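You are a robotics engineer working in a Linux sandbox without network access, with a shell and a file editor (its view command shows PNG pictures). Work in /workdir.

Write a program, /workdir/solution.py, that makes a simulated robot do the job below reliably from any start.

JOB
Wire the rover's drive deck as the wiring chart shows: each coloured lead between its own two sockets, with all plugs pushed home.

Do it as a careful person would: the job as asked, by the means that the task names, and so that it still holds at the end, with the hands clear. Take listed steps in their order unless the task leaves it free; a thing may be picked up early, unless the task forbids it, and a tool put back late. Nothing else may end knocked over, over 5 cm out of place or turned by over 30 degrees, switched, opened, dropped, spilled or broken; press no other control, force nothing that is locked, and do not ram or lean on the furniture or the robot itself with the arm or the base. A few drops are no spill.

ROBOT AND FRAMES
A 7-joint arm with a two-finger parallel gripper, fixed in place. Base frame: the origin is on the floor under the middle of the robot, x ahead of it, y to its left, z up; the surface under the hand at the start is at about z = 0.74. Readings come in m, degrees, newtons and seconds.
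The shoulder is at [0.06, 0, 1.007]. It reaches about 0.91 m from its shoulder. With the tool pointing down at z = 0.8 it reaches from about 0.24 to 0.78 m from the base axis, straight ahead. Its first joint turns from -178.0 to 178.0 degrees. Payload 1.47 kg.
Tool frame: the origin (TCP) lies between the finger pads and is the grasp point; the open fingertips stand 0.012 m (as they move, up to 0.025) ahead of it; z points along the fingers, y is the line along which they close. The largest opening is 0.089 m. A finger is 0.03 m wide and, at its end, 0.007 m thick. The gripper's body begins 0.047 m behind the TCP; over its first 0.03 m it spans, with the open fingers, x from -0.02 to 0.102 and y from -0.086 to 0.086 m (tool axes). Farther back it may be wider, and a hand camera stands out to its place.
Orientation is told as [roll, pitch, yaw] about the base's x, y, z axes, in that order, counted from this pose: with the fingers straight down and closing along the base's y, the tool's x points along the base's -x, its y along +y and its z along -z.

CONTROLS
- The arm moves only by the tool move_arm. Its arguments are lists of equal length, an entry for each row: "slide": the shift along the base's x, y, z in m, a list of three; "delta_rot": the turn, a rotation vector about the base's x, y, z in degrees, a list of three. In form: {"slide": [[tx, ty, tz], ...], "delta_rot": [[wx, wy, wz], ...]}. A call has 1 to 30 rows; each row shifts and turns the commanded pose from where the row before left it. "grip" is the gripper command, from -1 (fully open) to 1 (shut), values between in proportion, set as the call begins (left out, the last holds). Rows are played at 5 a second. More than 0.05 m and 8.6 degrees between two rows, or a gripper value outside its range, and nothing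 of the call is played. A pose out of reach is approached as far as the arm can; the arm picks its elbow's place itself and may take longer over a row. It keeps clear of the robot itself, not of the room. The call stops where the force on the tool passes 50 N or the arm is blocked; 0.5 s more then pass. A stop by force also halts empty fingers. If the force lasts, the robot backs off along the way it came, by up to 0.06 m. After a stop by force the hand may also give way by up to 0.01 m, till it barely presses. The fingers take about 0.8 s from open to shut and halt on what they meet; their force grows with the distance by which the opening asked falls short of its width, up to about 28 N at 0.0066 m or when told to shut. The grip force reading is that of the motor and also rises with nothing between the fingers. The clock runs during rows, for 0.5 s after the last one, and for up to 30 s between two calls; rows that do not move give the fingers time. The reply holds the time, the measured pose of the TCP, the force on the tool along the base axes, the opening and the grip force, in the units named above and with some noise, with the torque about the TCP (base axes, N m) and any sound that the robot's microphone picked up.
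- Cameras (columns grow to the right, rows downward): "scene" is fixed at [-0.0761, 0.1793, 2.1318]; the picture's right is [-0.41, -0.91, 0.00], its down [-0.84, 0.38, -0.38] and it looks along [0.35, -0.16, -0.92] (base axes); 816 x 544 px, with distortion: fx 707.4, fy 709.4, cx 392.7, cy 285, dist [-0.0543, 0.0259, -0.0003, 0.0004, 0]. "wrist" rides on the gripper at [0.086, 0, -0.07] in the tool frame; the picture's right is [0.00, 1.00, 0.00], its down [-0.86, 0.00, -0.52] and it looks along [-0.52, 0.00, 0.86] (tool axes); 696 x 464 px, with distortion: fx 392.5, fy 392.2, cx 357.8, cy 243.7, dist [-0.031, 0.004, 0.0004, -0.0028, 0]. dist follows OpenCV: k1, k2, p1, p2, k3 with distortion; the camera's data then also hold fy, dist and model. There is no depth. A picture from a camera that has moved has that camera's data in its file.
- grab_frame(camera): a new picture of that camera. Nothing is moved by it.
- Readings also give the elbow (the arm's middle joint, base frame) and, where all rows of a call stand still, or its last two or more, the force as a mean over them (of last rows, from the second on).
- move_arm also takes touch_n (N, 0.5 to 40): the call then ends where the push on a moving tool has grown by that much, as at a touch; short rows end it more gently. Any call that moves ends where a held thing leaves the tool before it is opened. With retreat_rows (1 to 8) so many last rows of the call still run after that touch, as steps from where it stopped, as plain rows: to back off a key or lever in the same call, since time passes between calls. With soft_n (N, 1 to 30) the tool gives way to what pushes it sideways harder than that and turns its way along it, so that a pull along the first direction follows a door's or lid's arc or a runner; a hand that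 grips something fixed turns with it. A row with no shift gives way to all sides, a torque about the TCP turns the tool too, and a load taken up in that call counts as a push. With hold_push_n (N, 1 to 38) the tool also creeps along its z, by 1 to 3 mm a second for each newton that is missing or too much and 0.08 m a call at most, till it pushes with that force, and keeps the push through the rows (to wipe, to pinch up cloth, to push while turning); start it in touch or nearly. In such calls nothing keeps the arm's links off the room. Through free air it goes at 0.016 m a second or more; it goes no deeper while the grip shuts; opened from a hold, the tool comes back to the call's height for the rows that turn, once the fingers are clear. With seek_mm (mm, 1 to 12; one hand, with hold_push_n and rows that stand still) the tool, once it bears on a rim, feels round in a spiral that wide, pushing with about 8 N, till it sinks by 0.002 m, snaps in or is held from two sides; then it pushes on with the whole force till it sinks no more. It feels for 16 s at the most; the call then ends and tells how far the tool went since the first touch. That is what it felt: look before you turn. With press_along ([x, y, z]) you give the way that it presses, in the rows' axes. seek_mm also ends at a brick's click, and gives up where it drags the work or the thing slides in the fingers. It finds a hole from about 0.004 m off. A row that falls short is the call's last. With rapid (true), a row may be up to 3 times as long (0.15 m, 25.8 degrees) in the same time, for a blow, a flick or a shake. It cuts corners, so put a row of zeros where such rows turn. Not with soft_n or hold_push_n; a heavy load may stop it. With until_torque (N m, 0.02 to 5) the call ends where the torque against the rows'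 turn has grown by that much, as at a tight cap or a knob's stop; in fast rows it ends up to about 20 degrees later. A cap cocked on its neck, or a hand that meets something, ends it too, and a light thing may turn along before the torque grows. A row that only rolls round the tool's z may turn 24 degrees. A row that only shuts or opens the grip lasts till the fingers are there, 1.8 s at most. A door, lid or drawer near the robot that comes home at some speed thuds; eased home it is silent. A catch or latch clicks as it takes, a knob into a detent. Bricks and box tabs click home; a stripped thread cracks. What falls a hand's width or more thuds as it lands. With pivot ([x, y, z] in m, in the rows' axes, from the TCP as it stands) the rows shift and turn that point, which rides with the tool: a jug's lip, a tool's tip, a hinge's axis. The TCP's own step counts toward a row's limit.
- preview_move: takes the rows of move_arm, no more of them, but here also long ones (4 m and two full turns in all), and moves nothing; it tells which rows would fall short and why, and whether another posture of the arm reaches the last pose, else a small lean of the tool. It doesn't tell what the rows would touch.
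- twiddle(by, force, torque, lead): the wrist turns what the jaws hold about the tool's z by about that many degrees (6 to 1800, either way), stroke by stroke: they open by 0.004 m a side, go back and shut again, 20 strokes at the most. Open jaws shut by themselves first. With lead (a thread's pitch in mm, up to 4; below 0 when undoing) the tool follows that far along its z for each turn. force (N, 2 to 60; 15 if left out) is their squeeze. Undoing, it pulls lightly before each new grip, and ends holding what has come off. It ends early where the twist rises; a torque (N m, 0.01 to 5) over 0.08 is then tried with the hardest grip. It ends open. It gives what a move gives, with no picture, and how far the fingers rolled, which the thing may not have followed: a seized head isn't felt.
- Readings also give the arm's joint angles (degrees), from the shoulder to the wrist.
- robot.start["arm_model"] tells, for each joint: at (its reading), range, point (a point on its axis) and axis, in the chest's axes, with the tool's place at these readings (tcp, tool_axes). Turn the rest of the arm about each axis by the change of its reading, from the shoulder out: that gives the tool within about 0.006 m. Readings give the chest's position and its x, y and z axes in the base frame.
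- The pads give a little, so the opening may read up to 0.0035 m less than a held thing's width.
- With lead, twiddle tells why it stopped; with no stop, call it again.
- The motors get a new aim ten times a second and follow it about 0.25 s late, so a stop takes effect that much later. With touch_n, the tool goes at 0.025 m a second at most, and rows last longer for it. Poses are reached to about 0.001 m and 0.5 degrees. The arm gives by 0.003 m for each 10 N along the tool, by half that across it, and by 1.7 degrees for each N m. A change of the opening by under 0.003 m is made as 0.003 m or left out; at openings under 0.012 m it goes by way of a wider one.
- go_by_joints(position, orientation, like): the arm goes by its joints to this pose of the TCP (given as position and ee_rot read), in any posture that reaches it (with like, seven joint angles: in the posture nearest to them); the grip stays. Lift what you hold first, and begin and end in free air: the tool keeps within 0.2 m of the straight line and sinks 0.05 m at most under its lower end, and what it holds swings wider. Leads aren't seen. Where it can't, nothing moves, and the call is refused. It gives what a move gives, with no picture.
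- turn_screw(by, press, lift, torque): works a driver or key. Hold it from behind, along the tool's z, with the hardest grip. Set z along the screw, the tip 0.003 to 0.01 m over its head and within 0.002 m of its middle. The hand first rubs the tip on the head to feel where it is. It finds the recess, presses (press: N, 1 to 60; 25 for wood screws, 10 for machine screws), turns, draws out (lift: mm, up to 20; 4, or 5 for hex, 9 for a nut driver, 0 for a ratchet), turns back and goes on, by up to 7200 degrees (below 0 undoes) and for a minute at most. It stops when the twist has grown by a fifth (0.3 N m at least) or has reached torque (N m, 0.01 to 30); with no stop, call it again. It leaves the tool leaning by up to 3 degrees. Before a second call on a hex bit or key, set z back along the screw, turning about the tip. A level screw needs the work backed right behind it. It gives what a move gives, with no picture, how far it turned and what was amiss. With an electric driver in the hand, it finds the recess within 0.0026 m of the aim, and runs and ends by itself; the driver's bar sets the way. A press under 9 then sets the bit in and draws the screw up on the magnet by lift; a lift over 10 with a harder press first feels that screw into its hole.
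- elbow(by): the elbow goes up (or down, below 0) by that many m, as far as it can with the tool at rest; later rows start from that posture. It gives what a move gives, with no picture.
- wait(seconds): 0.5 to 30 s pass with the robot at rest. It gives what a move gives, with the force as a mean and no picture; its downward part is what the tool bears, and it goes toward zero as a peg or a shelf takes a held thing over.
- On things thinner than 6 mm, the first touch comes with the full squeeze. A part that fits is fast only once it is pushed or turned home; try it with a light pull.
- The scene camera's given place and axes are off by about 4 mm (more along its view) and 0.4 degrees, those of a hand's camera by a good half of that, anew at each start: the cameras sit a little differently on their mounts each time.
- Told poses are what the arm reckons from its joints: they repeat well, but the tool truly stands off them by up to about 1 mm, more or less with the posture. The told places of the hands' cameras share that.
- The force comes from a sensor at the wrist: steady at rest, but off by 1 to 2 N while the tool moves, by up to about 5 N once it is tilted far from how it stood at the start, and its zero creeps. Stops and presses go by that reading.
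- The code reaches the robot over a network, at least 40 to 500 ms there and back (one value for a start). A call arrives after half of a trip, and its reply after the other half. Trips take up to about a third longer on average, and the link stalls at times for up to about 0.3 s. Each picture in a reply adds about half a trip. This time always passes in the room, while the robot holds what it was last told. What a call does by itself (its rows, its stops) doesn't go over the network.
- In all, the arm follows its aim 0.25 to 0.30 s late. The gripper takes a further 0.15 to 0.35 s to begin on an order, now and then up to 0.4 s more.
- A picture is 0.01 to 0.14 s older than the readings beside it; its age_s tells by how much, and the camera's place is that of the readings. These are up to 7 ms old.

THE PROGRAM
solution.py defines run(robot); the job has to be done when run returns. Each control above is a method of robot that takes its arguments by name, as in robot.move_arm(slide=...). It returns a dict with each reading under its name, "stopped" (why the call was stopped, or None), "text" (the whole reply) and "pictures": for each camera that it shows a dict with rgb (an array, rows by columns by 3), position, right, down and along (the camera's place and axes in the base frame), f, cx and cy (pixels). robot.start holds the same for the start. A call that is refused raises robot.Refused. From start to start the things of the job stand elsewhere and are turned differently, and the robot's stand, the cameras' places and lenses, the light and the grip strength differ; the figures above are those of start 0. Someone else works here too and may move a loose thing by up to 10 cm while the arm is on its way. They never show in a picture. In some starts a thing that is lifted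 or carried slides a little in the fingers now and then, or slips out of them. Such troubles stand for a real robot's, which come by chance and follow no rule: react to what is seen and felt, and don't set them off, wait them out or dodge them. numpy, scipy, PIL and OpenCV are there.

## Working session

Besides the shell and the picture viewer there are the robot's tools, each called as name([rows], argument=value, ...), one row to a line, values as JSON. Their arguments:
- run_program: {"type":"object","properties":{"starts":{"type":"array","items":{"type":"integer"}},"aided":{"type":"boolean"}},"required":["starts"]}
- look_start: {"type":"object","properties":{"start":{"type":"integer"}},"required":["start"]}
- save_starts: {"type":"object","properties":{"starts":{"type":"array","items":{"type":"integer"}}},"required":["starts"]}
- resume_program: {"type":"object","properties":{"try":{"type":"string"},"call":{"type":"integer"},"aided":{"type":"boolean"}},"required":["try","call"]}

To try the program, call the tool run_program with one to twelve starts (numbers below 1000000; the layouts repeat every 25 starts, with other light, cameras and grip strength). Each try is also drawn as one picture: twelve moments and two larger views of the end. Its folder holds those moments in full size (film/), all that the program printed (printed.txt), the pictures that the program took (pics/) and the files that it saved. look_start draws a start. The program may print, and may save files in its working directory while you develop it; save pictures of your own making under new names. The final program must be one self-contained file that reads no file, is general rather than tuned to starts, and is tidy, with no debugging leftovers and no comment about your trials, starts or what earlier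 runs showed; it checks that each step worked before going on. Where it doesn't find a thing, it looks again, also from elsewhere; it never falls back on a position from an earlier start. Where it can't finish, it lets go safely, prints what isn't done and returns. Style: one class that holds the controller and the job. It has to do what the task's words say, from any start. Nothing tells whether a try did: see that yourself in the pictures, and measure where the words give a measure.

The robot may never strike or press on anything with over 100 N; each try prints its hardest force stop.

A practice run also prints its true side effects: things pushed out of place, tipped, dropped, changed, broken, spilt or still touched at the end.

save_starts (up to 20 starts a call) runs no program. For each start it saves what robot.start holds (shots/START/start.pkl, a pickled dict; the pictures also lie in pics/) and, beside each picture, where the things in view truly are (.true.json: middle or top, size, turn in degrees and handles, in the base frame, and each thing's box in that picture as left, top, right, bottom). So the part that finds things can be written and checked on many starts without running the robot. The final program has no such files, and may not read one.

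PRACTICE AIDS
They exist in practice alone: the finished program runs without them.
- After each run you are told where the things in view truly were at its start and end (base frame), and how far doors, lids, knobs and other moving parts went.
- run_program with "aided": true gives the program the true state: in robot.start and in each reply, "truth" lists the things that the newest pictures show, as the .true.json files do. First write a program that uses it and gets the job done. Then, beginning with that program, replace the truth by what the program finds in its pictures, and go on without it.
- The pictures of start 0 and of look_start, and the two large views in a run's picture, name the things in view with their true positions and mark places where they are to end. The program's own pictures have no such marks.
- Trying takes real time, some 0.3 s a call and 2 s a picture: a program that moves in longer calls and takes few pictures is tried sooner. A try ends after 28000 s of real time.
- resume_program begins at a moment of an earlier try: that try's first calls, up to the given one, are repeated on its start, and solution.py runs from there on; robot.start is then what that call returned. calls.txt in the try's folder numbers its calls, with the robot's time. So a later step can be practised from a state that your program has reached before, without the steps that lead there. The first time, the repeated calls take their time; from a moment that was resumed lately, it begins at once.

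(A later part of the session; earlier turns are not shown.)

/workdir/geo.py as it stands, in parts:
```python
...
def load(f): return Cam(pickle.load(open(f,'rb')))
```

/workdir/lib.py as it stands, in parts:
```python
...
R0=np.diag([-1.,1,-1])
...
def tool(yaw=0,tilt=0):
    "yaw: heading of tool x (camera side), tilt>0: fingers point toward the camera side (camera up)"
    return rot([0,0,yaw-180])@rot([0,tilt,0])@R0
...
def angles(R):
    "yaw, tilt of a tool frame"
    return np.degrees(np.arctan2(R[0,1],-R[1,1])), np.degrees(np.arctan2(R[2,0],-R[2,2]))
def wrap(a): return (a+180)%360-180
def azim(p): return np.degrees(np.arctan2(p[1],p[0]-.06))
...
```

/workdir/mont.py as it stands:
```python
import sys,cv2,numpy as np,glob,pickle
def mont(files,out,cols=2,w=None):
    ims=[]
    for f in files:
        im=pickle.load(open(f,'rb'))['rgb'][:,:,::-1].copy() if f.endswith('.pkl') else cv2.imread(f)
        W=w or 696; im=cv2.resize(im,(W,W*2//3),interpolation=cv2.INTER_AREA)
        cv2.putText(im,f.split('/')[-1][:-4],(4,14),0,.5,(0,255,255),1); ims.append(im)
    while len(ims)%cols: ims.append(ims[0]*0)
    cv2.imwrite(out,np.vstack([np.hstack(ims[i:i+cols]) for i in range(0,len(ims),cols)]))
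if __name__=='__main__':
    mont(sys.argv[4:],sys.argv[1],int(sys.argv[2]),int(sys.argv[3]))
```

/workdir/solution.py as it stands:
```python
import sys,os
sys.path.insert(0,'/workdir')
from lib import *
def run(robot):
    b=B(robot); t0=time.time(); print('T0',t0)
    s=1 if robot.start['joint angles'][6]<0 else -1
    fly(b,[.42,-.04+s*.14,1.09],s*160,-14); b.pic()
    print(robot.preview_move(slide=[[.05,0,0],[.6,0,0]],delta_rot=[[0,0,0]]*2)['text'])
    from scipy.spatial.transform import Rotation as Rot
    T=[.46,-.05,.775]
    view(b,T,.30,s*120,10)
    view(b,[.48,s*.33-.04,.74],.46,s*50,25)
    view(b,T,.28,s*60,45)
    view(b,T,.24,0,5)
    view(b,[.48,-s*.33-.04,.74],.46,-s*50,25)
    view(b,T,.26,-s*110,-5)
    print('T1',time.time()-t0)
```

View /workdir/v/m.png

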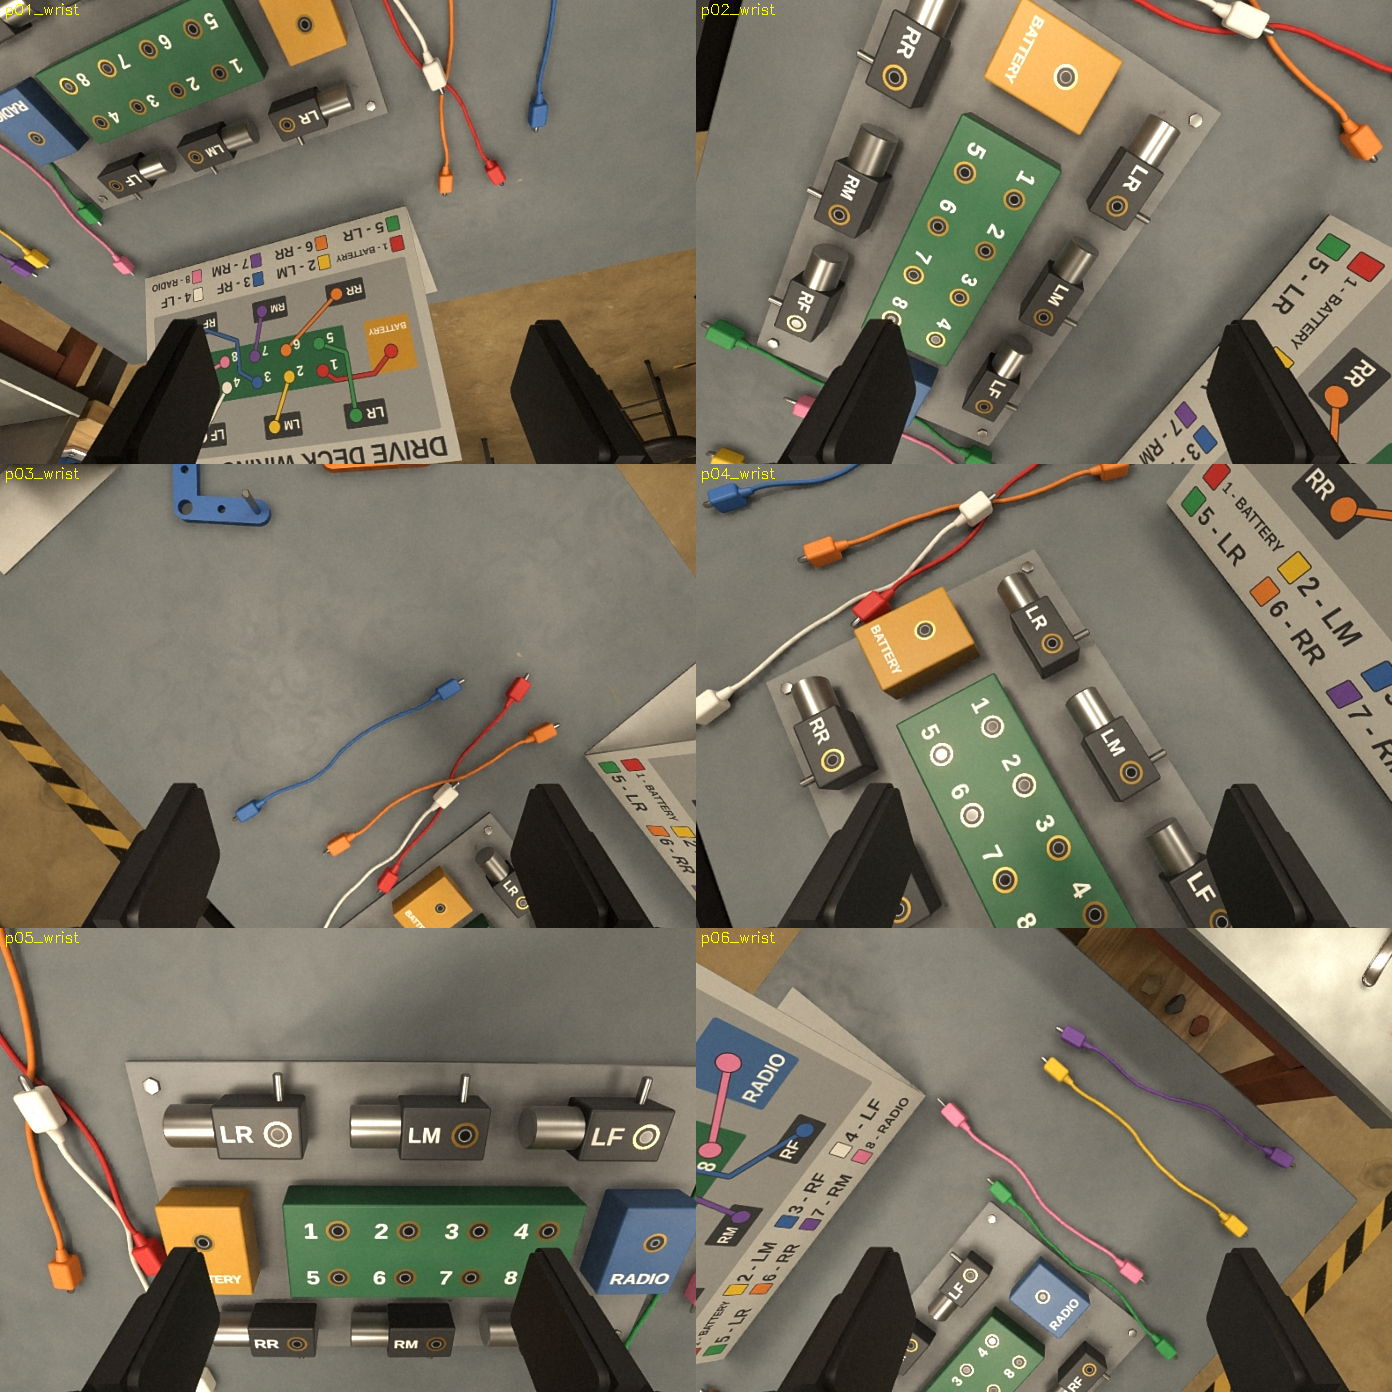

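View /workdir/start0/pics/000_scene.png

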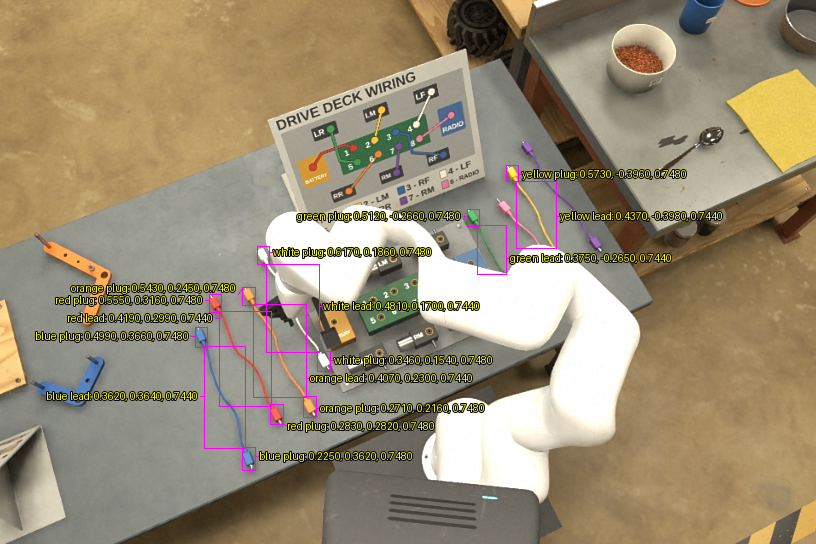

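```bash
cd /workdir; cat runs/007_start10/solution.py; cat runs/007_start10/calls.txt | cut -c1-150; cat runs/007_start10/printed.txt | cut -c1-220; echo; cat runs/008_start10/solution.py; cat runs/006_start10/solution.py
```

```text
import sys,os
sys.path.insert(0,'/workdir')
from lib import *
def run(robot):
    b=B(robot)
    th=np.radians(45); yaw=187
    a=np.array([np.cos(np.radians(yaw)),np.sin(np.radians(yaw)),0]); c=np.array([.398,.316,.748])
    tip=c+.023*a
    R=tool(yaw,45)
    al=.031
    tipt=np.array([-.015+al*np.sin(th)+.0065*np.cos(th),0,.0245+al*np.cos(th)-.0065*np.sin(th)])
    print(tipt)
    p=tip-R@tipt
    b.go(p+[0,0,.1],R,grip=0.3)
    b.go(p+[0,0,.01],R)
    b.go(p,R,touch_n=5)
    b.grip(1); b.pic()
    b.go(p+[0,0,.12]); 
    R=tool(175,0)
    p=np.array([.481+.006,.108,.775-.006])-R@tipt
    b.go(p+[0,0,.1],R)
    b.go(p,R); b.pic()
    for i in range(14):
        r=b.call('move_arm',slide=[[-.002,0,0],[0,0,0],[0,0,0]],delta_rot=[[0,0,0]]*3)
        if i%3==2: b.pic()
        if np.linalg.norm(r['force'])>40: break
    b.go(b.p+[.01,0,.02]); b.pic()
    for g in (.72,1,.7,1,.69,1,.68,1,.67,1,.66,1):
        print(g); b.grip(g,4)
    b.pic()
1 1.8 s move_arm
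2 3.1 s move_arm
3 4.1 s move_arm
4 5.6 s move_arm
5 5.7 s grab_frame
6 7.2 s move_arm
7 9.1 s move_arm
8 10.3 s move_arm
9 10.4 s grab_frame
10 11.8 s move_arm
11 13.0 s move_arm
12 14.3 s move_arm
13 14.4 s grab_frame
14 15.7 s move_arm
15 17.0 s move_arm
16 18.2 s move_arm
17 18.4 s grab_frame
18 19.7 s move_arm
19 20.9 s move_arm
20 22.2 s move_arm
21 22.3 s grab_frame
22 23.6 s move_arm
23 24.9 s move_arm
24 26.2 s move_arm
25 26.3 s grab_frame
26 27.6 s move_arm
27 28.9 s move_arm
28 29.8 s move_arm
29 29.9 s grab_frame
30 31.4 s move_arm
31 32.9 s move_arm
32 34.3 s move_arm
33 35.8 s move_arm
34 37.2 s move_arm
35 38.7 s move_arm
36 40.6 s move_arm
37 42.1 s move_arm
38 44.1 s move_arm
39 45.9 s move_arm
40 47.8 s move_arm
41 49.6 s move_arm
42 49.8 s grab_frame
[0.0115165  0.         0.04182412]
move 1s [0.4146, 0.3176, 0.8709] [0.4, 44.9, 7.4] [-0.2, 0.2, 0.3] [-0.03, -0.05, 0.04] 0.0312 0.0 [32, 41, 1, 78, 18, 102, -158]  
move 1s [0.4107, 0.3183, 0.7786] [-0.4, 45.2, 6.8] [-0.7, 1.5, 0.1] [-0.16, -0.08, 0.19] 0.0312 0.0 [33, 49, 0, 80, 18, 93, -160]  
move 1s [0.4136, 0.3176, 0.7695] [0.4, 44.7, 6.9] [-0.1, 1.6, 0.2] [-0.17, -0.03, 0.18] 0.0312 0.1 [33, 49, 0, 81, 18, 91, -161]  
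move 2s [0.4131, 0.3175, 0.7691] [-0.3, 44.7, 6.4] [-0.4, 1.2, 0.4] [-0.14, -0.08, 0.15] 0.0159 27.8 [33, 49, 0, 81, 18, 91, -160]  
pic 1 wrist  [([0.398, 0.316, 0.748], -84.0, 90), ([0.669, 0.351, 0.748], -83.0, 90)]
move 3s [0.4123, 0.3179, 0.8895] [-0.4, 44.7, 6.4] [-1.0, 1.0, -0.7] [-0.12, -0.05, 0.12] 0.0159 28.1 [32, 39, 0, 78, 18, 104, -156]  
move 4s [0.4986, 0.1059, 0.9115] [-0.1, 0.0, -4.9] [0.3, 0.1, -0.7] [-0.01, 0.06, 0.0] 0.0159 28.4 [24, 0, -11, 126, 0, 54, -162]  
move 3s [0.4987, 0.108, 0.8103] [-0.1, 0.1, -4.9] [0.2, -0.1, -0.1] [0.03, 0.04, -0.01] 0.0159 27.8 [23, 11, -10, 132, 3, 37, -164]  
pic 2 wrist  [([0.502, 0.107, 0.784], -95.0, 49), ([0.606, 0.253, 0.753], -17.0, 73)]
move 3s [0.4969, 0.1081, 0.8099] [-0.1, 0.2, -4.9] [0.0, -0.2, -0.5] [0.03, 0.0, -0.01] 0.0159 27.7 [23, 11, -9, 132, 3, 37, -163]  
move 2s [0.4965, 0.1077, 0.8104] [0.0, -0.3, -4.9] [4.0, 1.0, -1.2] [0.0, -0.12, -0.03] 0.0159 27.9 [23, 11, -10, 133, 3, 36, -163]  
move 1s [0.4962, 0.1077, 0.8111] [0.0, -0.6, -4.9] [6.0, 0.2, -1.4] [0.02, -0.18, -0.01] 0.0159 28.9 [24, 10, -10, 133, 3, 36, -163]  
pic 3 wrist  [([0.501, 0.107, 0.785], -95.0, 49), ([0.608, 0.255, 0.753], -29.0, 73)]
move 2s [0.4959, 0.1077, 0.8114] [0.1, -1.0, -5.0] [9.3, -0.2, -3.3] [0.0, -0.34, -0.01] 0.0159 27.7 [24, 10, -10, 134, 2, 36, -163]  
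move 2s [0.4958, 0.1076, 0.813] [0.2, -1.4, -5.0] [11.5, 0.2, -2.1] [0.04, -0.49, -0.02] 0.0159 27.7 [24, 10, -10, 134, 2, 35, -163]  
move 2s [0.4906, 0.1077, 0.8149] [0.4, -0.4, -5.0] [3.2, -1.1, 6.4] [0.02, -0.02, 0.0] 0.0159 27.8 [23, 9, -9, 134, 3, 36, -163]  
pic 4 wrist  [([0.495, 0.108, 0.789], -95.0, 49), ([0.608, 0.255, 0.753], -30.0, 73)]
move 2s [0.4883, 0.1081, 0.815] [0.4, -0.4, -5.0] [3.3, -0.4, 6.3] [0.03, -0.02, 0.0] 0.0159 27.7 [24, 9, -9, 134, 3, 36, -163]  
move 2s [0.4867, 0.1078, 0.815] [0.4, -0.5, -5.0] [3.3, -0.8, 6.3] [0.08, 0.0, 0.0] 0.0159 27.9 [24, 8, -9, 135, 3, 36, -163]  
move 2s [0.4844, 0.1082, 0.8148] [0.4, -0.5, -4.9] [3.0, -0.9, 6.2] [0.07, -0.02, 0.0] 0.0159 27.8 [24, 8, -9, 135, 3, 36, -163]  
pic 5 wrist  [([0.489, 0.108, 0.789], -95.0, 49), ([0.608, 0.255, 0.753], -29.0, 73)]
move 2s [0.4828, 0.1082, 0.815] [0.4, -0.5, -4.9] [2.9, -0.6, 6.3] [0.1, -0.05, 0.0] 0.0159 28.3 [24, 8, -9, 136, 3, 36, -163]  
move 2s [0.4809, 0.1082, 0.815] [0.4, -0.5, -4.9] [3.1, -0.6, 6.7] [0.04, -0.05, 0.01] 0.0159 27.8 [24, 8, -9, 136, 2, 36, -163]  
move 2s [0.4792, 0.1081, 0.8149] [0.4, -0.5, -4.9] [3.1, -0.6, 6.6] [0.03, -0.06, 0.0] 0.0159 27.5 [24, 7, -9, 136, 2, 36, -162]  
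pic 6 wrist  [([0.483, 0.108, 0.789], -95.0, 49), ([0.608, 0.255, 0.753], -30.0, 73)]
move 2s [0.4762, 0.1081, 0.8151] [0.4, -0.5, -5.0] [2.9, -0.9, 6.8] [0.0, -0.02, 0.0] 0.0159 27.9 [24, 7, -9, 137, 2, 36, -162]  
move 2s [0.4748, 0.1081, 0.8148] [0.4, -0.5, -4.9] [3.1, -0.4, 6.7] [-0.01, -0.04, 0.01] 0.0159 27.5 [24, 7, -9, 137, 2, 36, -162]  
move 1s [0.4807, 0.1077, 0.8303] [0.2, 0.2, -4.9] [0.5, -0.1, -0.7] [0.01, 0.09, 0.0] 0.0159 28.3 [23, 6, -9, 135, 2, 39, -162]  
pic 7 wrist  [([0.485, 0.107, 0.805], -95.0, 49), ([0.609, 0.256, 0.752], -45.0, 72)]
0.72
move 2s [0.4807, 0.1076, 0.8305] [0.2, 0.1, -4.9] [0.4, 0.3, -0.8] [-0.04, 0.07, -0.01] 0.0159 17.4 [23, 6, -9, 135, 2, 39, -162]  
1
move 1s [0.4807, 0.1076, 0.8305] [0.2, 0.2, -4.9] [0.4, 0.2, -0.7] [-0.03, 0.07, -0.01] 0.0159 27.7 [23, 6, -9, 135, 2, 39, -162]  
0.7
move 2s [0.4807, 0.1076, 0.8305] [0.2, 0.2, -4.9] [0.4, 0.2, -0.8] [-0.03, 0.06, -0.01] 0.0159 17.5 [23, 6, -9, 135, 2, 39, -162]  
1
move 1s [0.4807, 0.1076, 0.8304] [0.2, 0.2, -4.9] [0.4, 0.2, -0.7] [-0.03, 0.07, -0.01] 0.0159 27.9 [23, 6, -9, 135, 2, 39, -162]  
0.69
move 2s [0.4807, 0.1076, 0.8304] [0.2, 0.2, -4.9] [0.4, 0.2, -0.7] [-0.03, 0.07, -0.01] 0.0159 17.7 [23, 6, -9, 135, 2, 39, -162]  
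1
move 2s [0.4807, 0.1076, 0.8303] [0.2, 0.2, -4.9] [0.4, 0.3, -0.8] [-0.04, 0.07, -0.01] 0.0159 27.9 [23, 6, -9, 135, 2, 39, -162]  
0.68
move 2s [0.4807, 0.1076, 0.8303] [0.2, 0.2, -4.9] [0.4, 0.2, -0.7] [-0.03, 0.07, -0.01] 0.0159 16.2 [23, 6, -9, 135, 2, 39, -162]  
1
move 1s [0.4807, 0.1076, 0.8302] [0.2, 0.2, -4.9] [0.5, 0.3, -0.7] [-0.03, 0.08, -0.01] 0.0159 27.6 [23, 6, -9, 135, 2, 39, -162]  
0.67
move 3s [0.4807, 0.1076, 0.8303] [0.2, 0.2, -4.9] [0.4, 0.2, -0.6] [-0.03, 0.07, -0.01] 0.0153 0.1 [23, 6, -9, 135, 2, 39, -162]  
1
move 2s [0.4807, 0.1076, 0.8302] [0.2, 0.2, -4.9] [0.5, 0.3, -0.7] [-0.04, 0.07, -0.01] 0.0 22.7 [23, 6, -9, 135, 2, 39, -162]  
0.66
move 1s [0.4807, 0.1076, 0.8302] [0.2, 0.2, -4.9] [0.5, 0.2, -0.7] [-0.03, 0.08, -0.01] 0.0147 0.0 [23, 6, -9, 135, 2, 39, -162]  
1
move 1s [0.4807, 0.1076, 0.8302] [0.2, 0.2, -4.9] [0.4, 0.2, -0.7] [-0.03, 0.07, -0.01] 0.0 22.6 [23, 6, -9, 135, 2, 39, -162]  
pic 8 wrist  [([0.481, 0.096, 0.781], -180.0, 96), ([0.61, 0.259, 0.752], -43.0, 77)]

import sys,os
sys.path.insert(0,'/workdir')
from lib import *
def run(robot):
    b=B(robot)
    b.go(b.p+[0,0,-.007]); b.grip(.71,3)
    for i in range(16):
        r=b.call('move_arm',slide=[[-.002,0,-.0003],[0,0,0],[0,0,0]],delta_rot=[[0,0,0]]*3)
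        if i%2==1: b.pic()
        if np.linalg.norm(r['force'])>40: break
    b.go(b.p+[.01,0,.02]); b.pic()
import sys,os
sys.path.insert(0,'/workdir')
from lib import *
def run(robot):
    b=B(robot)
    th=np.radians(45); yaw=187
    a=np.array([np.cos(np.radians(yaw)),np.sin(np.radians(yaw)),0]); c=np.array([.398,.316,.748])
    tip=c+.023*a
    R=tool(yaw,45)
    al=.031
    tipt=np.array([-.015+al*np.sin(th)+.0065*np.cos(th),0,.0245+al*np.cos(th)-.0065*np.sin(th)])
    print(tipt)
    p=tip-R@tipt
    b.go(p+[0,0,.1],R,grip=0.3)
    b.go(p+[0,0,.01],R)
    b.go(p,R,touch_n=5)
    b.grip(1); b.pic()
    b.go(p+[0,0,.12]); 
    R=tool(270,0)
    p=np.array([.44,.1315+.006,.775-.006])-R@tipt
    b.go(p+[0,0,.1],R)
    b.go(p,R); b.pic()
    for g in (.55,.62,.64,.645,.65,.655):
        pass
    for i in range(16):
        r=b.call('move_arm',slide=[[0,-.002,0],[0,0,0],[0,0,0]],delta_rot=[[0,0,0]]*3)
        if i%4==3: b.pic()
        if np.linalg.norm(r['force'])>40: break
    b.go(b.p+[0,.01,.02]); b.pic()
    for g in (.6,.65,.66,.68,.7,1,.66,1,.65,1,.645):
        if g>.6: 
            print(g); b.grip(g,4)
    b.pic()
```

```bash
cd /workdir; python3 - <<'E'
import pickle,numpy as np
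np.set_printoptions(precision=4,suppress=True)
C=pickle.load(open('cal.pkl','rb'))
for st,(x,c) in C.items():
    s=pickle.load(open(f'shots/{st}/start.pkl','rb'))
    q=pickle.load(open(f'runs/009_start{st}/p03_wrist.pkl','rb'))
    print(st,c+x[:3]*1e-3,x[3:].round(2),s['joint angles'],[(t['centre'],t['yaw']) for t in q['truth'] if t['name']=='blue plug'])
print(s.keys()); print(q['truth'][:2]); print(s['arm_model'])
E
```

```text
2 [ 0.3955 -0.0999  0.7724] [ 0.03  0.36  1.09 -0.89 -0.16 -0.06  0.08] [94.3, -40.4, -60.3, 117.7, -34.4, 86.0, -136.1] [([0.282, 0.365, 0.748], -104.0), ([0.547, 0.298, 0.748], -104.0)]
4 [ 0.3963 -0.1498  0.772 ] [ 0.09  1.23  0.64  1.97  0.04 -0.01 -0.15] [-99.5, -43.7, 60.7, 116.4, 37.1, 89.0, 131.9] []
7 [ 0.5445 -0.0505  0.7722] [-0.11  0.96 -1.26 -0.98 -0.14 -0.04 -0.02] [-31.2, -4.0, 0.9, 104.7, 0.1, 79.3, 149.8] [([0.392, 0.368, 0.748], -89.0), ([0.665, 0.372, 0.748], -89.0)]
9 [ 0.394  -0.1007  0.7737] [ 0.06 -0.12  0.27  1.84  0.19 -0.02 -0.06] [42.2, -9.3, -11.4, 107.0, -1.9, 82.1, -148.8] [([0.343, 0.279, 0.748], -92.0), ([0.616, 0.269, 0.748], -92.0)]
11 [ 0.3942 -0.0511  0.7723] [ 0.09  2.05 -0.48  0.46 -0.06 -0.18 -0.37] [84.0, -39.5, -60.4, 116.6, -33.6, 86.3, -147.2] [([0.281, 0.364, 0.748], -85.0), ([0.553, 0.388, 0.748], -85.0)]
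12 [ 0.3949 -0.0999  0.7727] [ 0.08 -2.26 -1.66  0.76 -0.03 -0.09 -0.16] [92.1, -34.9, -74.7, 109.5, -33.8, 82.5, -154.4] [([0.301, 0.282, 0.748], -98.0), ([0.572, 0.244, 0.748], -98.0)]
15 [0.3952 0.0003 0.7721] [ 0.    1.09 -2.19  1.39 -0.06  0.21  0.13] [-44.0, -14.0, 13.1, 114.7, 3.2, 78.8, 148.2] [([0.238, 0.424, 0.748], -99.0), ([0.508, 0.383, 0.748], -99.0)]
18 [ 0.3957 -0.1497  0.7725] [ 0.08 -1.11  0.34  4.1   0.12  0.16 -0.06] [81.7, -40.0, -59.9, 110.5, -33.8, 91.9, -152.4] [([0.257, 0.291, 0.748], -99.0), ([0.519, 0.214, 0.748], -110.0)]
dict_keys(['stopped', 'text', 't', 'position', 'ee_rot', 'force', 'moment', 'opening', 'grip_force', 'joint angles', 'elbow', 'chest position', 'chest axes', 'pictures', 'arm_model'])
[{'name': 'red lead', 'centre': [0.474, 0.216, 0.744], 'corners': [[0.588, 0.234, 0.748], [0.36, 0.197, 0.748], [0.36, 0.197, 0.748], [0.588, 0.234, 0.748]], 'top_z': 0.748}, {'name': 'red plug', 'centre': [0.339, 0.194, 0.748], 'size': [0.016, 0.016, 0.046], 'yaw': -82.0, 'tilt': 90, 'foot_top_z': [0.74, 0.756]}]
{'at': [81.74, -40.01, -59.87, 110.54, -33.85, 91.91, -152.39], 'range': [[-175.0, 175.0], [-116.0, 118.0], [-175.0, 175.0], [-3.0, 181.0], [-175.0, 175.0], [-95.0, 178.0], [-175.0, 175.0]], 'point': [[0.06, 0.0, 0.0], [0.06, 0.0, 0.0], [0.0329, -0.1864, 0.2244], [0.0808, -0.173, 0.2413], [0.4022, -0.0536, 0.3171], [0.4022, -0.0536, 0.3171], [0.4696, -0.0184, 0.2202]], 'axis': [[0.0, 0.0, 1.0], [-0.9896, 0.1436, 0.0], [-0.0924, -0.6363, 0.7659], [-0.4015, 0.7277, 0.5561], [0.8856, 0.4632, 0.0334], [-0.4634, 0.8861, -0.0007], [0.0004, -0.0005, -1.0]], 'slides': [False, False, False, False, False, False, False], 'tcp': [0.4696, -0.0185, 0.0704], 'tool_axes': [[-1.0, 0.0, -0.0004], [0.0, 1.0, -0.0005], [0.0004, -0.0005, -1.0]]}
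```

```bash
cd /workdir; cat > lib2.py <<'E'
import numpy as np, cv2, pickle, time
from scipy.spatial.transform import Rotation as Rot
from lib import rot, tool, angles, wrap, azim, R0
np.set_printoptions(precision=4,suppress=True,linewidth=200)
CAL=pickle.load(open('/workdir/cal.pkl','rb'))
import os
def start_no(): return int(os.getcwd().split('start')[-1].split('_')[0])
def hub(): x,c=CAL[start_no()]; return c+x[:3]*1e-3
def hd(a): return np.array([np.cos(np.radians(a)),np.sin(np.radians(a)),0])
Z=[0,0,0]
class B:
    def __init__(s,robot,watch='blue'):
        s.r=robot; s.last=robot.start; s.n=0; s.watch=watch; s.f=open('log.txt','w'); s.k=0
    def log(s,*a): print(*a,file=s.f,flush=True)
    @property
    def p(s): return np.array(s.last['position'])
    @property
    def R(s): return Rot.from_euler('xyz',s.last['ee_rot'],degrees=True).as_matrix()@R0
    def call(s,name,tag='',**k):
        t=time.time(); r=getattr(s.r,name)(**k); s.k+=1
        if 'position' in r: s.last=r
        extra=[l for l in r['text'].split('\n') if l.split(':')[0] not in ('t','position','ee_rot','force','moment','opening','grip_force','joint angles','elbow','chest position','chest axes','mean force','mean moment')]
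        s.log(s.k,tag or name[:4],f"t{r['t']:.0f}/{time.time()-t:.0f}s",r['position'],np.round(angles(s.R),1),r['force'],r['opening'],r['grip_force'],r.get('stopped') or '',' '.join(extra)[:250])
        return r
    def rows(s,S,W=None,**k):
        return s.call('move_arm',slide=np.array(S,float).tolist(),delta_rot=np.array(W if W is not None else [Z]*len(S),float).tolist(),**k)
    def shift(s,d,step=.04,still=0,**k):
        n=int(np.ceil(np.linalg.norm(d)/step)); return s.rows([np.array(d)/n]*n+[Z]*still,**k)
    def grip(s,g,rows=1): return s.rows([Z]*rows,grip=g,tag=f'grip{g}')
    def fly(b,p,yaw,tilt,step=.045,ang=8,still=1,**k):
        p=np.array(p,float); p0=b.p; y0,t0=angles(b.R)
        ref=azim(p0)-b.last['joint angles'][6]; y0=ref+wrap(y0-ref)
        y1=azim(p)+wrap(yaw-azim(p))
        n=int(np.ceil(max(np.linalg.norm(p-p0)/step,np.hypot(y1-y0,tilt-t0)/ang,1)))
        Rs=[b.R]+[tool(y0+(y1-y0)*i/n,t0+(tilt-t0)*i/n) for i in range(1,n+1)]
        W=[Rot.from_matrix(Rs[i+1]@Rs[i].T).as_rotvec(degrees=True).tolist() for i in range(n)]+[Z]*still
        S=[((p-p0)/n).tolist()]*n+[Z]*still
        for i in range(0,len(S),30):
            r=b.rows(S[i:i+30],W[i:i+30],**k)
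            if r['stopped']: break
        return r
    def pic(s,tag=''):
        r=s.r.grab_frame(camera='wrist'); s.k+=1
        q=dict(r['pictures']['wrist']); q['tcp']=s.p; q['R']=s.R; q['truth']=r.get('truth')
        s.n+=1
        pickle.dump(q,open(f'p{s.n:02d}_wrist{tag}.pkl','wb'))
        pl=[x for x in (r.get('truth') or []) if x['name']==s.watch+' plug']
        s.log(s.k,'pic',s.n,tag,[(x['centre'],x.get('yaw'),x.get('tilt')) for x in pl],[ (s.R.T@(np.array(x['centre'])-s.p)*1000).round() for x in pl][:2] if pl else '')
        return pl
    def normal(s,p,yaw,tilt):
        R=tool(yaw,tilt); e=Rot.from_matrix(R@R0.T).as_euler('xyz',degrees=True)
        a=azim(p)
        return s.call('go_by_joints',position=list(map(float,p)),orientation=e.tolist(),like=[a,0,0,105,0,75,float(wrap(a-yaw))])
E
cat > solution.py <<'E'
import sys
sys.path.insert(0,'/workdir')
from lib2 import *
def run(robot):
    b=B(robot); H=hub()
    b.normal([H[0],.33,1.0],60,30)
    pl=b.pic()
    far=start_no() in (15,18)
    pl.sort(key=lambda x:x['centre'][0]); P=pl[-1 if far else 0]
    yaw=P['yaw']+90+(0 if far else 180); c=np.array(P['centre'])
    tilt=45 if start_no() in (7,15) else 35
    th=np.radians(90-tilt); al=.030
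    tipt=np.array([-.015+al*np.sin(th)+.007*np.cos(th),0,.0245+al*np.cos(th)-.007*np.sin(th)])
    p=c+.023*hd(yaw)-tool(yaw,tilt)@tipt
    b.fly(p+[0,0,.08],yaw,tilt,grip=.3); b.pic()
    b.fly(p,yaw,tilt); b.grip(1); b.pic()
    b.shift([0,0,.2])
    S=H+[.02,.0645,0]
    b.fly(S+[0,.1,.15],-90,-15)
    b.fly(S+[0,0,.02]-tool(-90,-15)@tipt,-90,-15); b.pic()
    b.log('socket',S)
E
```

```text
(no output)
```

run_program(starts=[7,9,15,18], aided=true)

```text
start 7: the program ran to its end; ended at 26 s after 12 calls; force stops 0; side effects: drive blue lead a is still touched; picture: runs/010_start7/film.png
truly, at the start (base frame, m): red lead middle [0.606, 0.334, 0.744]; red plug middle [0.47, 0.32, 0.748], turned -84.0 degrees; red plug middle [0.742, 0.348, 0.748], turned -84.0 degrees; yellow lead middle [0.657, -0.376, 0.744]; yellow plug middle [0.525, -0.411, 0.748], turned -76.0 degrees; yellow plug middle [0.788, -0.336, 0.748], turned -73.0 degrees; blue lead middle [0.528, 0.37, 0.744]; blue plug middle [0.392, 0.368, 0.748], turned -89.0 degrees; blue plug middle [0.665, 0.372, 0.748], turned -89.0 degrees; white lead middle [0.547, 0.2, 0.744]; white plug middle [0.41, 0.201, 0.748], turned -90.0 degrees; white plug middle [0.683, 0.199, 0.748], turned -90.0 degrees; green lead middle [0.535, -0.273, 0.744]; green plug middle [0.399, -0.255, 0.748], turned -97.0 degrees; green plug middle [0.67, -0.291, 0.748], turned -97.0 degrees; orange lead middle [0.614, 0.225, 0.744]
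truly, at the end (base frame, m): red lead middle [0.606, 0.329, 0.744]; red plug middle [0.47, 0.32, 0.748], turned -90.0 degrees; red plug middle [0.741, 0.348, 0.748], turned -82.0 degrees; yellow lead middle [0.657, -0.376, 0.744]; yellow plug middle [0.525, -0.411, 0.748], turned -76.0 degrees; yellow plug middle [0.788, -0.336, 0.748], turned -73.0 degrees; blue lead middle [0.542, 0.135, 0.811]; blue plug middle [0.564, 0.027, 0.812], turned 1.0 degrees; blue plug middle [0.512, 0.254, 0.753], turned 15.0 degrees; white lead middle [0.547, 0.2, 0.744]; white plug middle [0.41, 0.201, 0.748], turned -90.0 degrees; white plug middle [0.683, 0.199, 0.748], turned -90.0 degrees; green lead middle [0.535, -0.273, 0.744]; green plug middle [0.399, -0.255, 0.748], turned -97.0 degrees; green plug middle [0.67, -0.291, 0.748], turned -97.0 degrees; orange lead middle [0.613, 0.224, 0.744]

start 9: the program ran to its end; ended at 21 s after 12 calls; force stops 0; side effects: drive blue lead a is still touched; picture: runs/010_start9/film.png
truly, at the start (base frame, m): red lead middle [0.402, 0.246, 0.744]; red plug middle [0.265, 0.24, 0.748], turned -88.0 degrees; red plug middle [0.539, 0.252, 0.748], turned -88.0 degrees; yellow lead middle [0.489, -0.424, 0.744]; yellow plug middle [0.353, -0.431, 0.748], turned -87.0 degrees; yellow plug middle [0.626, -0.417, 0.748], turned -87.0 degrees; blue lead middle [0.479, 0.274, 0.744]; blue plug middle [0.343, 0.279, 0.748], turned -92.0 degrees; blue plug middle [0.616, 0.269, 0.748], turned -92.0 degrees; white lead middle [0.385, 0.141, 0.744]; white plug middle [0.25, 0.16, 0.748], turned -98.0 degrees; white plug middle [0.521, 0.123, 0.748], turned -98.0 degrees; green lead middle [0.512, -0.338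, 0.744]; green plug middle [0.38, -0.37, 0.748], turned -81.0 degrees; green plug middle [0.643, -0.301, 0.748], turned -77.0 degrees; orange lead middle [0.369, 0.199, 0.744]
truly, at the end (base frame, m): red lead middle [0.402, 0.243, 0.744]; red plug middle [0.265, 0.24, 0.748], turned -88.0 degrees; red plug middle [0.539, 0.252, 0.748], turned -81.0 degrees; yellow lead middle [0.489, -0.424, 0.744]; yellow plug middle [0.353, -0.431, 0.748], turned -87.0 degrees; yellow plug middle [0.626, -0.417, 0.748], turned -87.0 degrees; blue lead middle [0.392, 0.08, 0.795]; blue plug middle [0.414, -0.021, 0.811], turned 0.0 degrees; blue plug middle [0.431, 0.176, 0.748], turned 38.0 degrees; white lead middle [0.385, 0.141, 0.744]; white plug middle [0.25, 0.16, 0.748], turned -98.0 degrees; white plug middle [0.521, 0.123, 0.748], turned -98.0 degrees; green lead middle [0.512, -0.338, 0.744]; green plug middle [0.38, -0.37, 0.748], turned -81.0 degrees; green plug middle [0.643, -0.301, 0.748], turned -77.0 degrees; orange lead middle [0.369, 0.198, 0.744]

start 15: the program ran to its end; ended at 18 s after 11 calls; force stops 0; side effects: drive blue lead b is still touched; picture: runs/010_start15/film.png
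truly, at the start (base frame, m): red lead middle [0.528, 0.316, 0.744]; red plug middle [0.391, 0.316, 0.748], turned -90.0 degrees; red plug middle [0.665, 0.316, 0.748], turned -90.0 degrees; yellow lead middle [0.446, -0.366, 0.745]; yellow plug middle [0.324, -0.428, 0.748], turned -61.0 degrees; yellow plug middle [0.572, -0.312, 0.748], turned -69.0 degrees; blue lead middle [0.373, 0.404, 0.744]; blue plug middle [0.238, 0.424, 0.748], turned -99.0 degrees; blue plug middle [0.508, 0.383, 0.748], turned -99.0 degrees; white lead middle [0.396, 0.206, 0.744]; white plug middle [0.259, 0.204, 0.748], turned -89.0 degrees; white plug middle [0.534, 0.201, 0.748], turned -96.0 degrees; green lead middle [0.377, -0.221, 0.744]; green plug middle [0.242, -0.238, 0.748], turned -83.0 degrees; green plug middle [0.513, -0.205, 0.748], turned -83.0 degrees; orange lead middle [0.381, 0.274, 0.744]
truly, at the end (base frame, m): red lead middle [0.528, 0.316, 0.744]; red plug middle [0.391, 0.315, 0.748], turned -89.0 degrees; red plug middle [0.665, 0.316, 0.748], turned -90.0 degrees; yellow lead middle [0.446, -0.366, 0.745]; yellow plug middle [0.572, -0.312, 0.748], turned -69.0 degrees; blue lead middle [0.403, 0.189, 0.816]; blue plug middle [0.384, 0.315, 0.768], turned -170.0 degrees; blue plug middle [0.414, 0.075, 0.811], turned -180.0 degrees; white lead middle [0.396, 0.206, 0.744]; white plug middle [0.259, 0.204, 0.748], turned -89.0 degrees; white plug middle [0.534, 0.201, 0.748], turned -96.0 degrees; green plug middle [0.513, -0.205, 0.748], turned -83.0 degrees; orange lead middle [0.381, 0.274, 0.744]; orange plug middle [0.245, 0.264, 0.748], turned -86.0 degrees; orange plug middle [0.517, 0.285, 0.748], turned -86.0 degrees; purple lead middle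 [0.419, -0.381, 0.744]

start 18: the program ran to its end; ended at 17 s after 11 calls; force stops 0; side effects: drive blue lead b is still touched; picture: runs/010_start18/film.png
truly, at the start (base frame, m): red lead middle [0.474, 0.216, 0.744]; red plug middle [0.339, 0.194, 0.748], turned -82.0 degrees; red plug middle [0.609, 0.236, 0.748], turned -85.0 degrees; yellow lead middle [0.372, -0.516, 0.744]; yellow plug middle [0.235, -0.512, 0.748], turned -92.0 degrees; yellow plug middle [0.508, -0.522, 0.748], turned -92.0 degrees; blue lead middle [0.389, 0.258, 0.744]; blue plug middle [0.257, 0.291, 0.748], turned -99.0 degrees; blue plug middle [0.519, 0.214, 0.748], turned -110.0 degrees; white lead middle [0.46, 0.091, 0.746]; white plug middle [0.326, 0.06, 0.748], turned -76.0 degrees; white plug middle [0.594, 0.115, 0.748], turned -81.0 degrees; green lead middle [0.403, -0.387, 0.744]; green plug middle [0.267, -0.401, 0.748], turned -84.0 degrees; green plug middle [0.539, -0.373, 0.748], turned -84.0 degrees; orange lead middle [0.405, 0.093, 0.744]
truly, at the end (base frame, m): red lead middle [0.472, 0.21, 0.744]; red plug middle [0.337, 0.193, 0.748], turned -87.0 degrees; red plug middle [0.607, 0.235, 0.748], turned -80.0 degrees; yellow lead middle [0.372, -0.516, 0.744]; yellow plug middle [0.235, -0.512, 0.748], turned -92.0 degrees; yellow plug middle [0.508, -0.522, 0.748], turned -92.0 degrees; blue lead middle [0.408, 0.049, 0.808]; blue plug middle [0.39, 0.172, 0.753], turned -169.0 degrees; blue plug middle [0.416, -0.068, 0.809], turned -180.0 degrees; white lead middle [0.46, 0.091, 0.746]; white plug middle [0.326, 0.06, 0.748], turned -76.0 degrees; white plug middle [0.594, 0.115, 0.748], turned -81.0 degrees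; green lead middle [0.403, -0.387, 0.744]; green plug middle [0.267, -0.401, 0.748], turned -84.0 degrees; green plug middle [0.539, -0.373, 0.748], turned -84.0 degrees; orange lead middle [0.405, 0.093, 0.744]
```

```bash
cd /workdir; for s in 7 9 15 18; do echo == $s; cut -c1-200 runs/010_start$s/log.txt; done; python3 mont.py v/m.png 4 400 runs/010_start*/p0[2-4]_wrist.pkl runs/010_start*/film/*11*
```

```text
== 7
1 go_b t5/5s [0.5442, 0.3308, 0.9998] [59.8 30. ] [-0.8, -0.2, 0.0] 0.0889 0.1  
2 pic 1  [([0.392, 0.368, 0.748], -89.0, 90), ([0.665, 0.372, 0.748], -89.0, 90)] [array([-164., -151.,  196.]), array([-43.,  83., 266.])]
3 move t9/5s [0.4055, 0.367, 0.8488] [-178.8   45.1] [0.0, -1.8, -0.2] 0.0308 0.1  joints allow a turn about the tool's z of: [350.0, -20.0]
4 pic 2  [([0.392, 0.368, 0.748], -89.0, 90), ([0.665, 0.372, 0.748], -89.0, 90)] [array([-62.,   1.,  81.]), array([-255.,   -0., -113.])]
5 move t11/1s [0.4053, 0.3679, 0.769] [-179.    45.2] [0.2, -2.0, 0.2] 0.0308 0.0  joints allow a turn about the tool's z of: [350.0, -20.0]
6 grip1 t13/2s [0.4053, 0.3681, 0.7695] [-178.9   45.1] [0.1, -1.5, 0.2] 0.0161 27.7  joints allow a turn about the tool's z of: [350.0, -20.0]
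7 pic 3  [([0.392, 0.368, 0.748], -89.0, 90), ([0.665, 0.372, 0.748], -89.0, 90)] [array([-6.,  0., 25.]), array([-199.,   -1., -169.])]
8 move t15/5s [0.4056, 0.3672, 0.9704] [-179.1   45. ] [0.4, -1.9, -0.6] 0.0161 27.9  joints allow a turn about the tool's z of: [340.0, -30.0]
9 move t22/26s [0.5407, 0.1516, 0.9274] [-51.1  -6.7] [-0.4, -0.1, -0.2] 0.0164 27.9  joints allow a turn about the tool's z of: [120.0, -240.0]
10 move t24/6s [0.5634, 0.1154, 0.9209] [-89.8 -15.2] [-0.4, 0.2, -0.3] 0.0164 28.5  joints allow a turn about the tool's z of: [110.0, -260.0]
11 move t26/5s [0.5639, 0.0143, 0.8345] [-90.1 -14.7] [-0.4, -0.3, -0.1] 0.0164 27.4  joints allow a turn about the tool's z of: [130.0, -250.0]
12 pic 4  [([0.564, 0.027, 0.812], 1.0, 30), ([0.512, 0.254, 0.753], 15.0, 65)] [array([-7., -0., 25.]), array([-211.,   52.,  140.])]
socket [0.5645 0.014  0.7722]
== 9
1 go_b t3/2s [0.3941, 0.33, 0.9999] [59.9 29.7] [-0.1, -0.1, 0.1] 0.089 0.0  
2 pic 1  [([0.343, 0.279, 0.748], -92.0, 90), ([0.616, 0.269, 0.748], -92.0, 90)] [array([-185.,  -19.,  184.]), array([-74., 222., 248.])]
3 move t7/4s [0.3522, 0.2796, 0.8496] [178.2  35.4] [0.0, 0.0, -0.1] 0.0314 0.0  joints allow a turn about the tool's z of: [340.0, -30.0]
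4 pic 2  [([0.343, 0.279, 0.748], -92.0, 90), ([0.616, 0.269, 0.748], -92.0, 90)] [array([-51.,  -1.,  88.]), array([-274.,   -2.,  -70.])]
5 move t8/1s [0.351, 0.2781, 0.7699] [177.7  35. ] [-0.3, 0.1, -0.1] 0.0314 0.1  joints allow a turn about the tool's z of: [360.0, -70.0]
6 grip1 t9/2s [0.3511, 0.2781, 0.77] [177.7  35. ] [-0.1, 0.1, 0.1] 0.016 27.8  joints allow a turn about the tool's z of: [360.0, -70.0]
7 pic 3  [([0.343, 0.278, 0.748], -93.0, 90), ([0.616, 0.269, 0.748], -92.0, 90)] [array([-6., -0., 23.]), array([-230.,    2., -134.])]
8 move t11/3s [0.3516, 0.2777, 0.9704] [177.7  35. ] [0.2, -0.4, -0.4] 0.016 28.1  joints allow a turn about the tool's z of: [320.0, -30.0]
9 move t18/18s [0.4054, 0.0948, 0.9309] [-51.5  -8. ] [0.0, -0.3, -0.1] 0.016 27.9  joints allow a turn about the tool's z of: [160.0, -230.0]
10 move t20/6s [0.4151, 0.064, 0.9249] [-90.  -15.4] [0.0, -0.1, -0.1] 0.016 28.3  joints allow a turn about the tool's z of: [130.0, -260.0]
11 move t21/6s [0.4138, -0.0317, 0.8316] [-89.9 -15.1] [-0.1, -0.3, 0.3] 0.016 27.9  joints allow a turn about the tool's z of: [140.0, -230.0]
12 pic 4  [([0.414, -0.021, 0.811], 0.0, 40), ([0.431, 0.176, 0.748], 38.0, 90)] [array([-5., -0., 23.]), array([-179.,  -18.,  135.])]
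socket [ 0.414  -0.0362  0.7737]
== 15
1 go_b t5/6s [0.395, 0.3297, 0.9994] [60.  29.9] [1.6, 1.3, 2.1] 0.0888 0.1  
2 pic 1  [([0.238, 0.424, 0.748], -99.0, 90), ([0.508, 0.383, 0.748], -99.0, 90)] [array([-123., -182.,  220.]), array([-36.,  72., 269.])]
3 move t8/3s [0.4953, 0.3861, 0.8503] [-8.9 45. ] [1.1, -1.0, 1.9] 0.0307 0.0  joints allow a turn about the tool's z of: [50.0, -290.0]
4 pic 2  [([0.238, 0.424, 0.748], -99.0, 90), ([0.508, 0.383, 0.748], -99.0, 90)] [array([-256.,    3., -112.]), array([-63.,   1.,  82.])]
5 move t10/2s [0.4946, 0.3853, 0.7693] [-9.1 45.3] [1.4, -0.5, 4.0] 0.0307 0.4  joints allow a turn about the tool's z of: [40.0, -300.0]
6 grip1 t11/3s [0.4938, 0.3856, 0.7693] [-9.1 45.4] [1.6, 0.1, 4.7] 0.0159 27.6  joints allow a turn about the tool's z of: [40.0, -300.0]
7 pic 3  [([0.238, 0.424, 0.748], -99.0, 90), ([0.508, 0.383, 0.748], -99.0, 90)] [array([-197.,    3., -169.]), array([-5.,  0., 25.])]
8 move t13/4s [0.4939, 0.3847, 0.9682] [-9.1 45.2] [1.2, -1.2, 1.5] 0.0159 28.1  joints allow a turn about the tool's z of: [70.0, -280.0]
9 move t16/10s [0.415, 0.1647, 0.9225] [-90.  -15.1] [0.6, 0.8, 0.4] 0.0159 28.3  joints allow a turn about the tool's z of: [80.0, -330.0]
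10 move t18/5s [0.415, 0.0649, 0.8343] [-89.9 -15. ] [0.7, 1.1, 0.6] 0.0159 27.7  joints allow a turn about the tool's z of: [100.0, -310.0]
11 pic 4  [([0.384, 0.315, 0.768], -170.0, 71), ([0.414, 0.075, 0.811], -180.0, 30)] [array([-224.,   31.,  129.]), array([-4.,  1., 25.])]
socket [0.4152 0.0648 0.7721]
== 18
1 go_b t3/3s [0.3954, 0.3297, 0.9996] [60. 30.] [0.1, 0.1, 0.0] 0.0888 0.0  
2 pic 1  [([0.257, 0.291, 0.748], -99.0, 90), ([0.519, 0.214, 0.748], -110.0, 90)] [array([-215.,  -99.,  167.]), array([-159.,  166.,  198.])]
3 move t6/3s [0.5114, 0.2173, 0.8504] [-20.1  35. ] [0.0, 0.4, 0.3] 0.0311 0.1  joints allow a turn about the tool's z of: [160.0, -270.0]
4 pic 2  [([0.257, 0.291, 0.748], -99.0, 90), ([0.519, 0.214, 0.748], -110.0, 90)] [array([-275.,   18.,  -68.]), array([-52.,  -0.,  89.])]
5 move t8/3s [0.5109, 0.2175, 0.7718] [-19.9  35.2] [0.3, 0.2, 6.1] 0.0311 0.2  joints allow a turn about the tool's z of: [160.0, -290.0]
6 grip1 t9/6s [0.511, 0.2198, 0.7723] [-20.   35.3] [0.6, 2.1, 5.9] 0.0159 28.1  joints allow a turn about the tool's z of: [160.0, -290.0]
7 pic 3  [([0.256, 0.29, 0.748], -100.0, 90), ([0.519, 0.216, 0.748], -110.0, 90)] [array([-229.,   21., -133.]), array([-7.,  1., 25.])]
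8 move t12/8s [0.5103, 0.2175, 0.9694] [-20.   35.1] [-0.2, 0.3, 0.4] 0.0159 27.9  joints allow a turn about the tool's z of: [0.0, -250.0]
9 move t15/10s [0.4152, 0.0149, 0.9221] [-90.1 -15.1] [-0.3, 0.1, 0.0] 0.0159 28.1  joints allow a turn about the tool's z of: [140.0, -250.0]
10 move t16/5s [0.4165, -0.0813, 0.8315] [-90.1 -15. ] [0.1, 0.0, 0.1] 0.0159 27.8  joints allow a turn about the tool's z of: [120.0, -230.0]
11 pic 4  [([0.39, 0.172, 0.753], -169.0, 66), ([0.416, -0.068, 0.809], -180.0, 40)] [array([-224.,   27.,  141.]), array([-7.,  0., 25.])]
socket [ 0.4157 -0.0852  0.7725]
```

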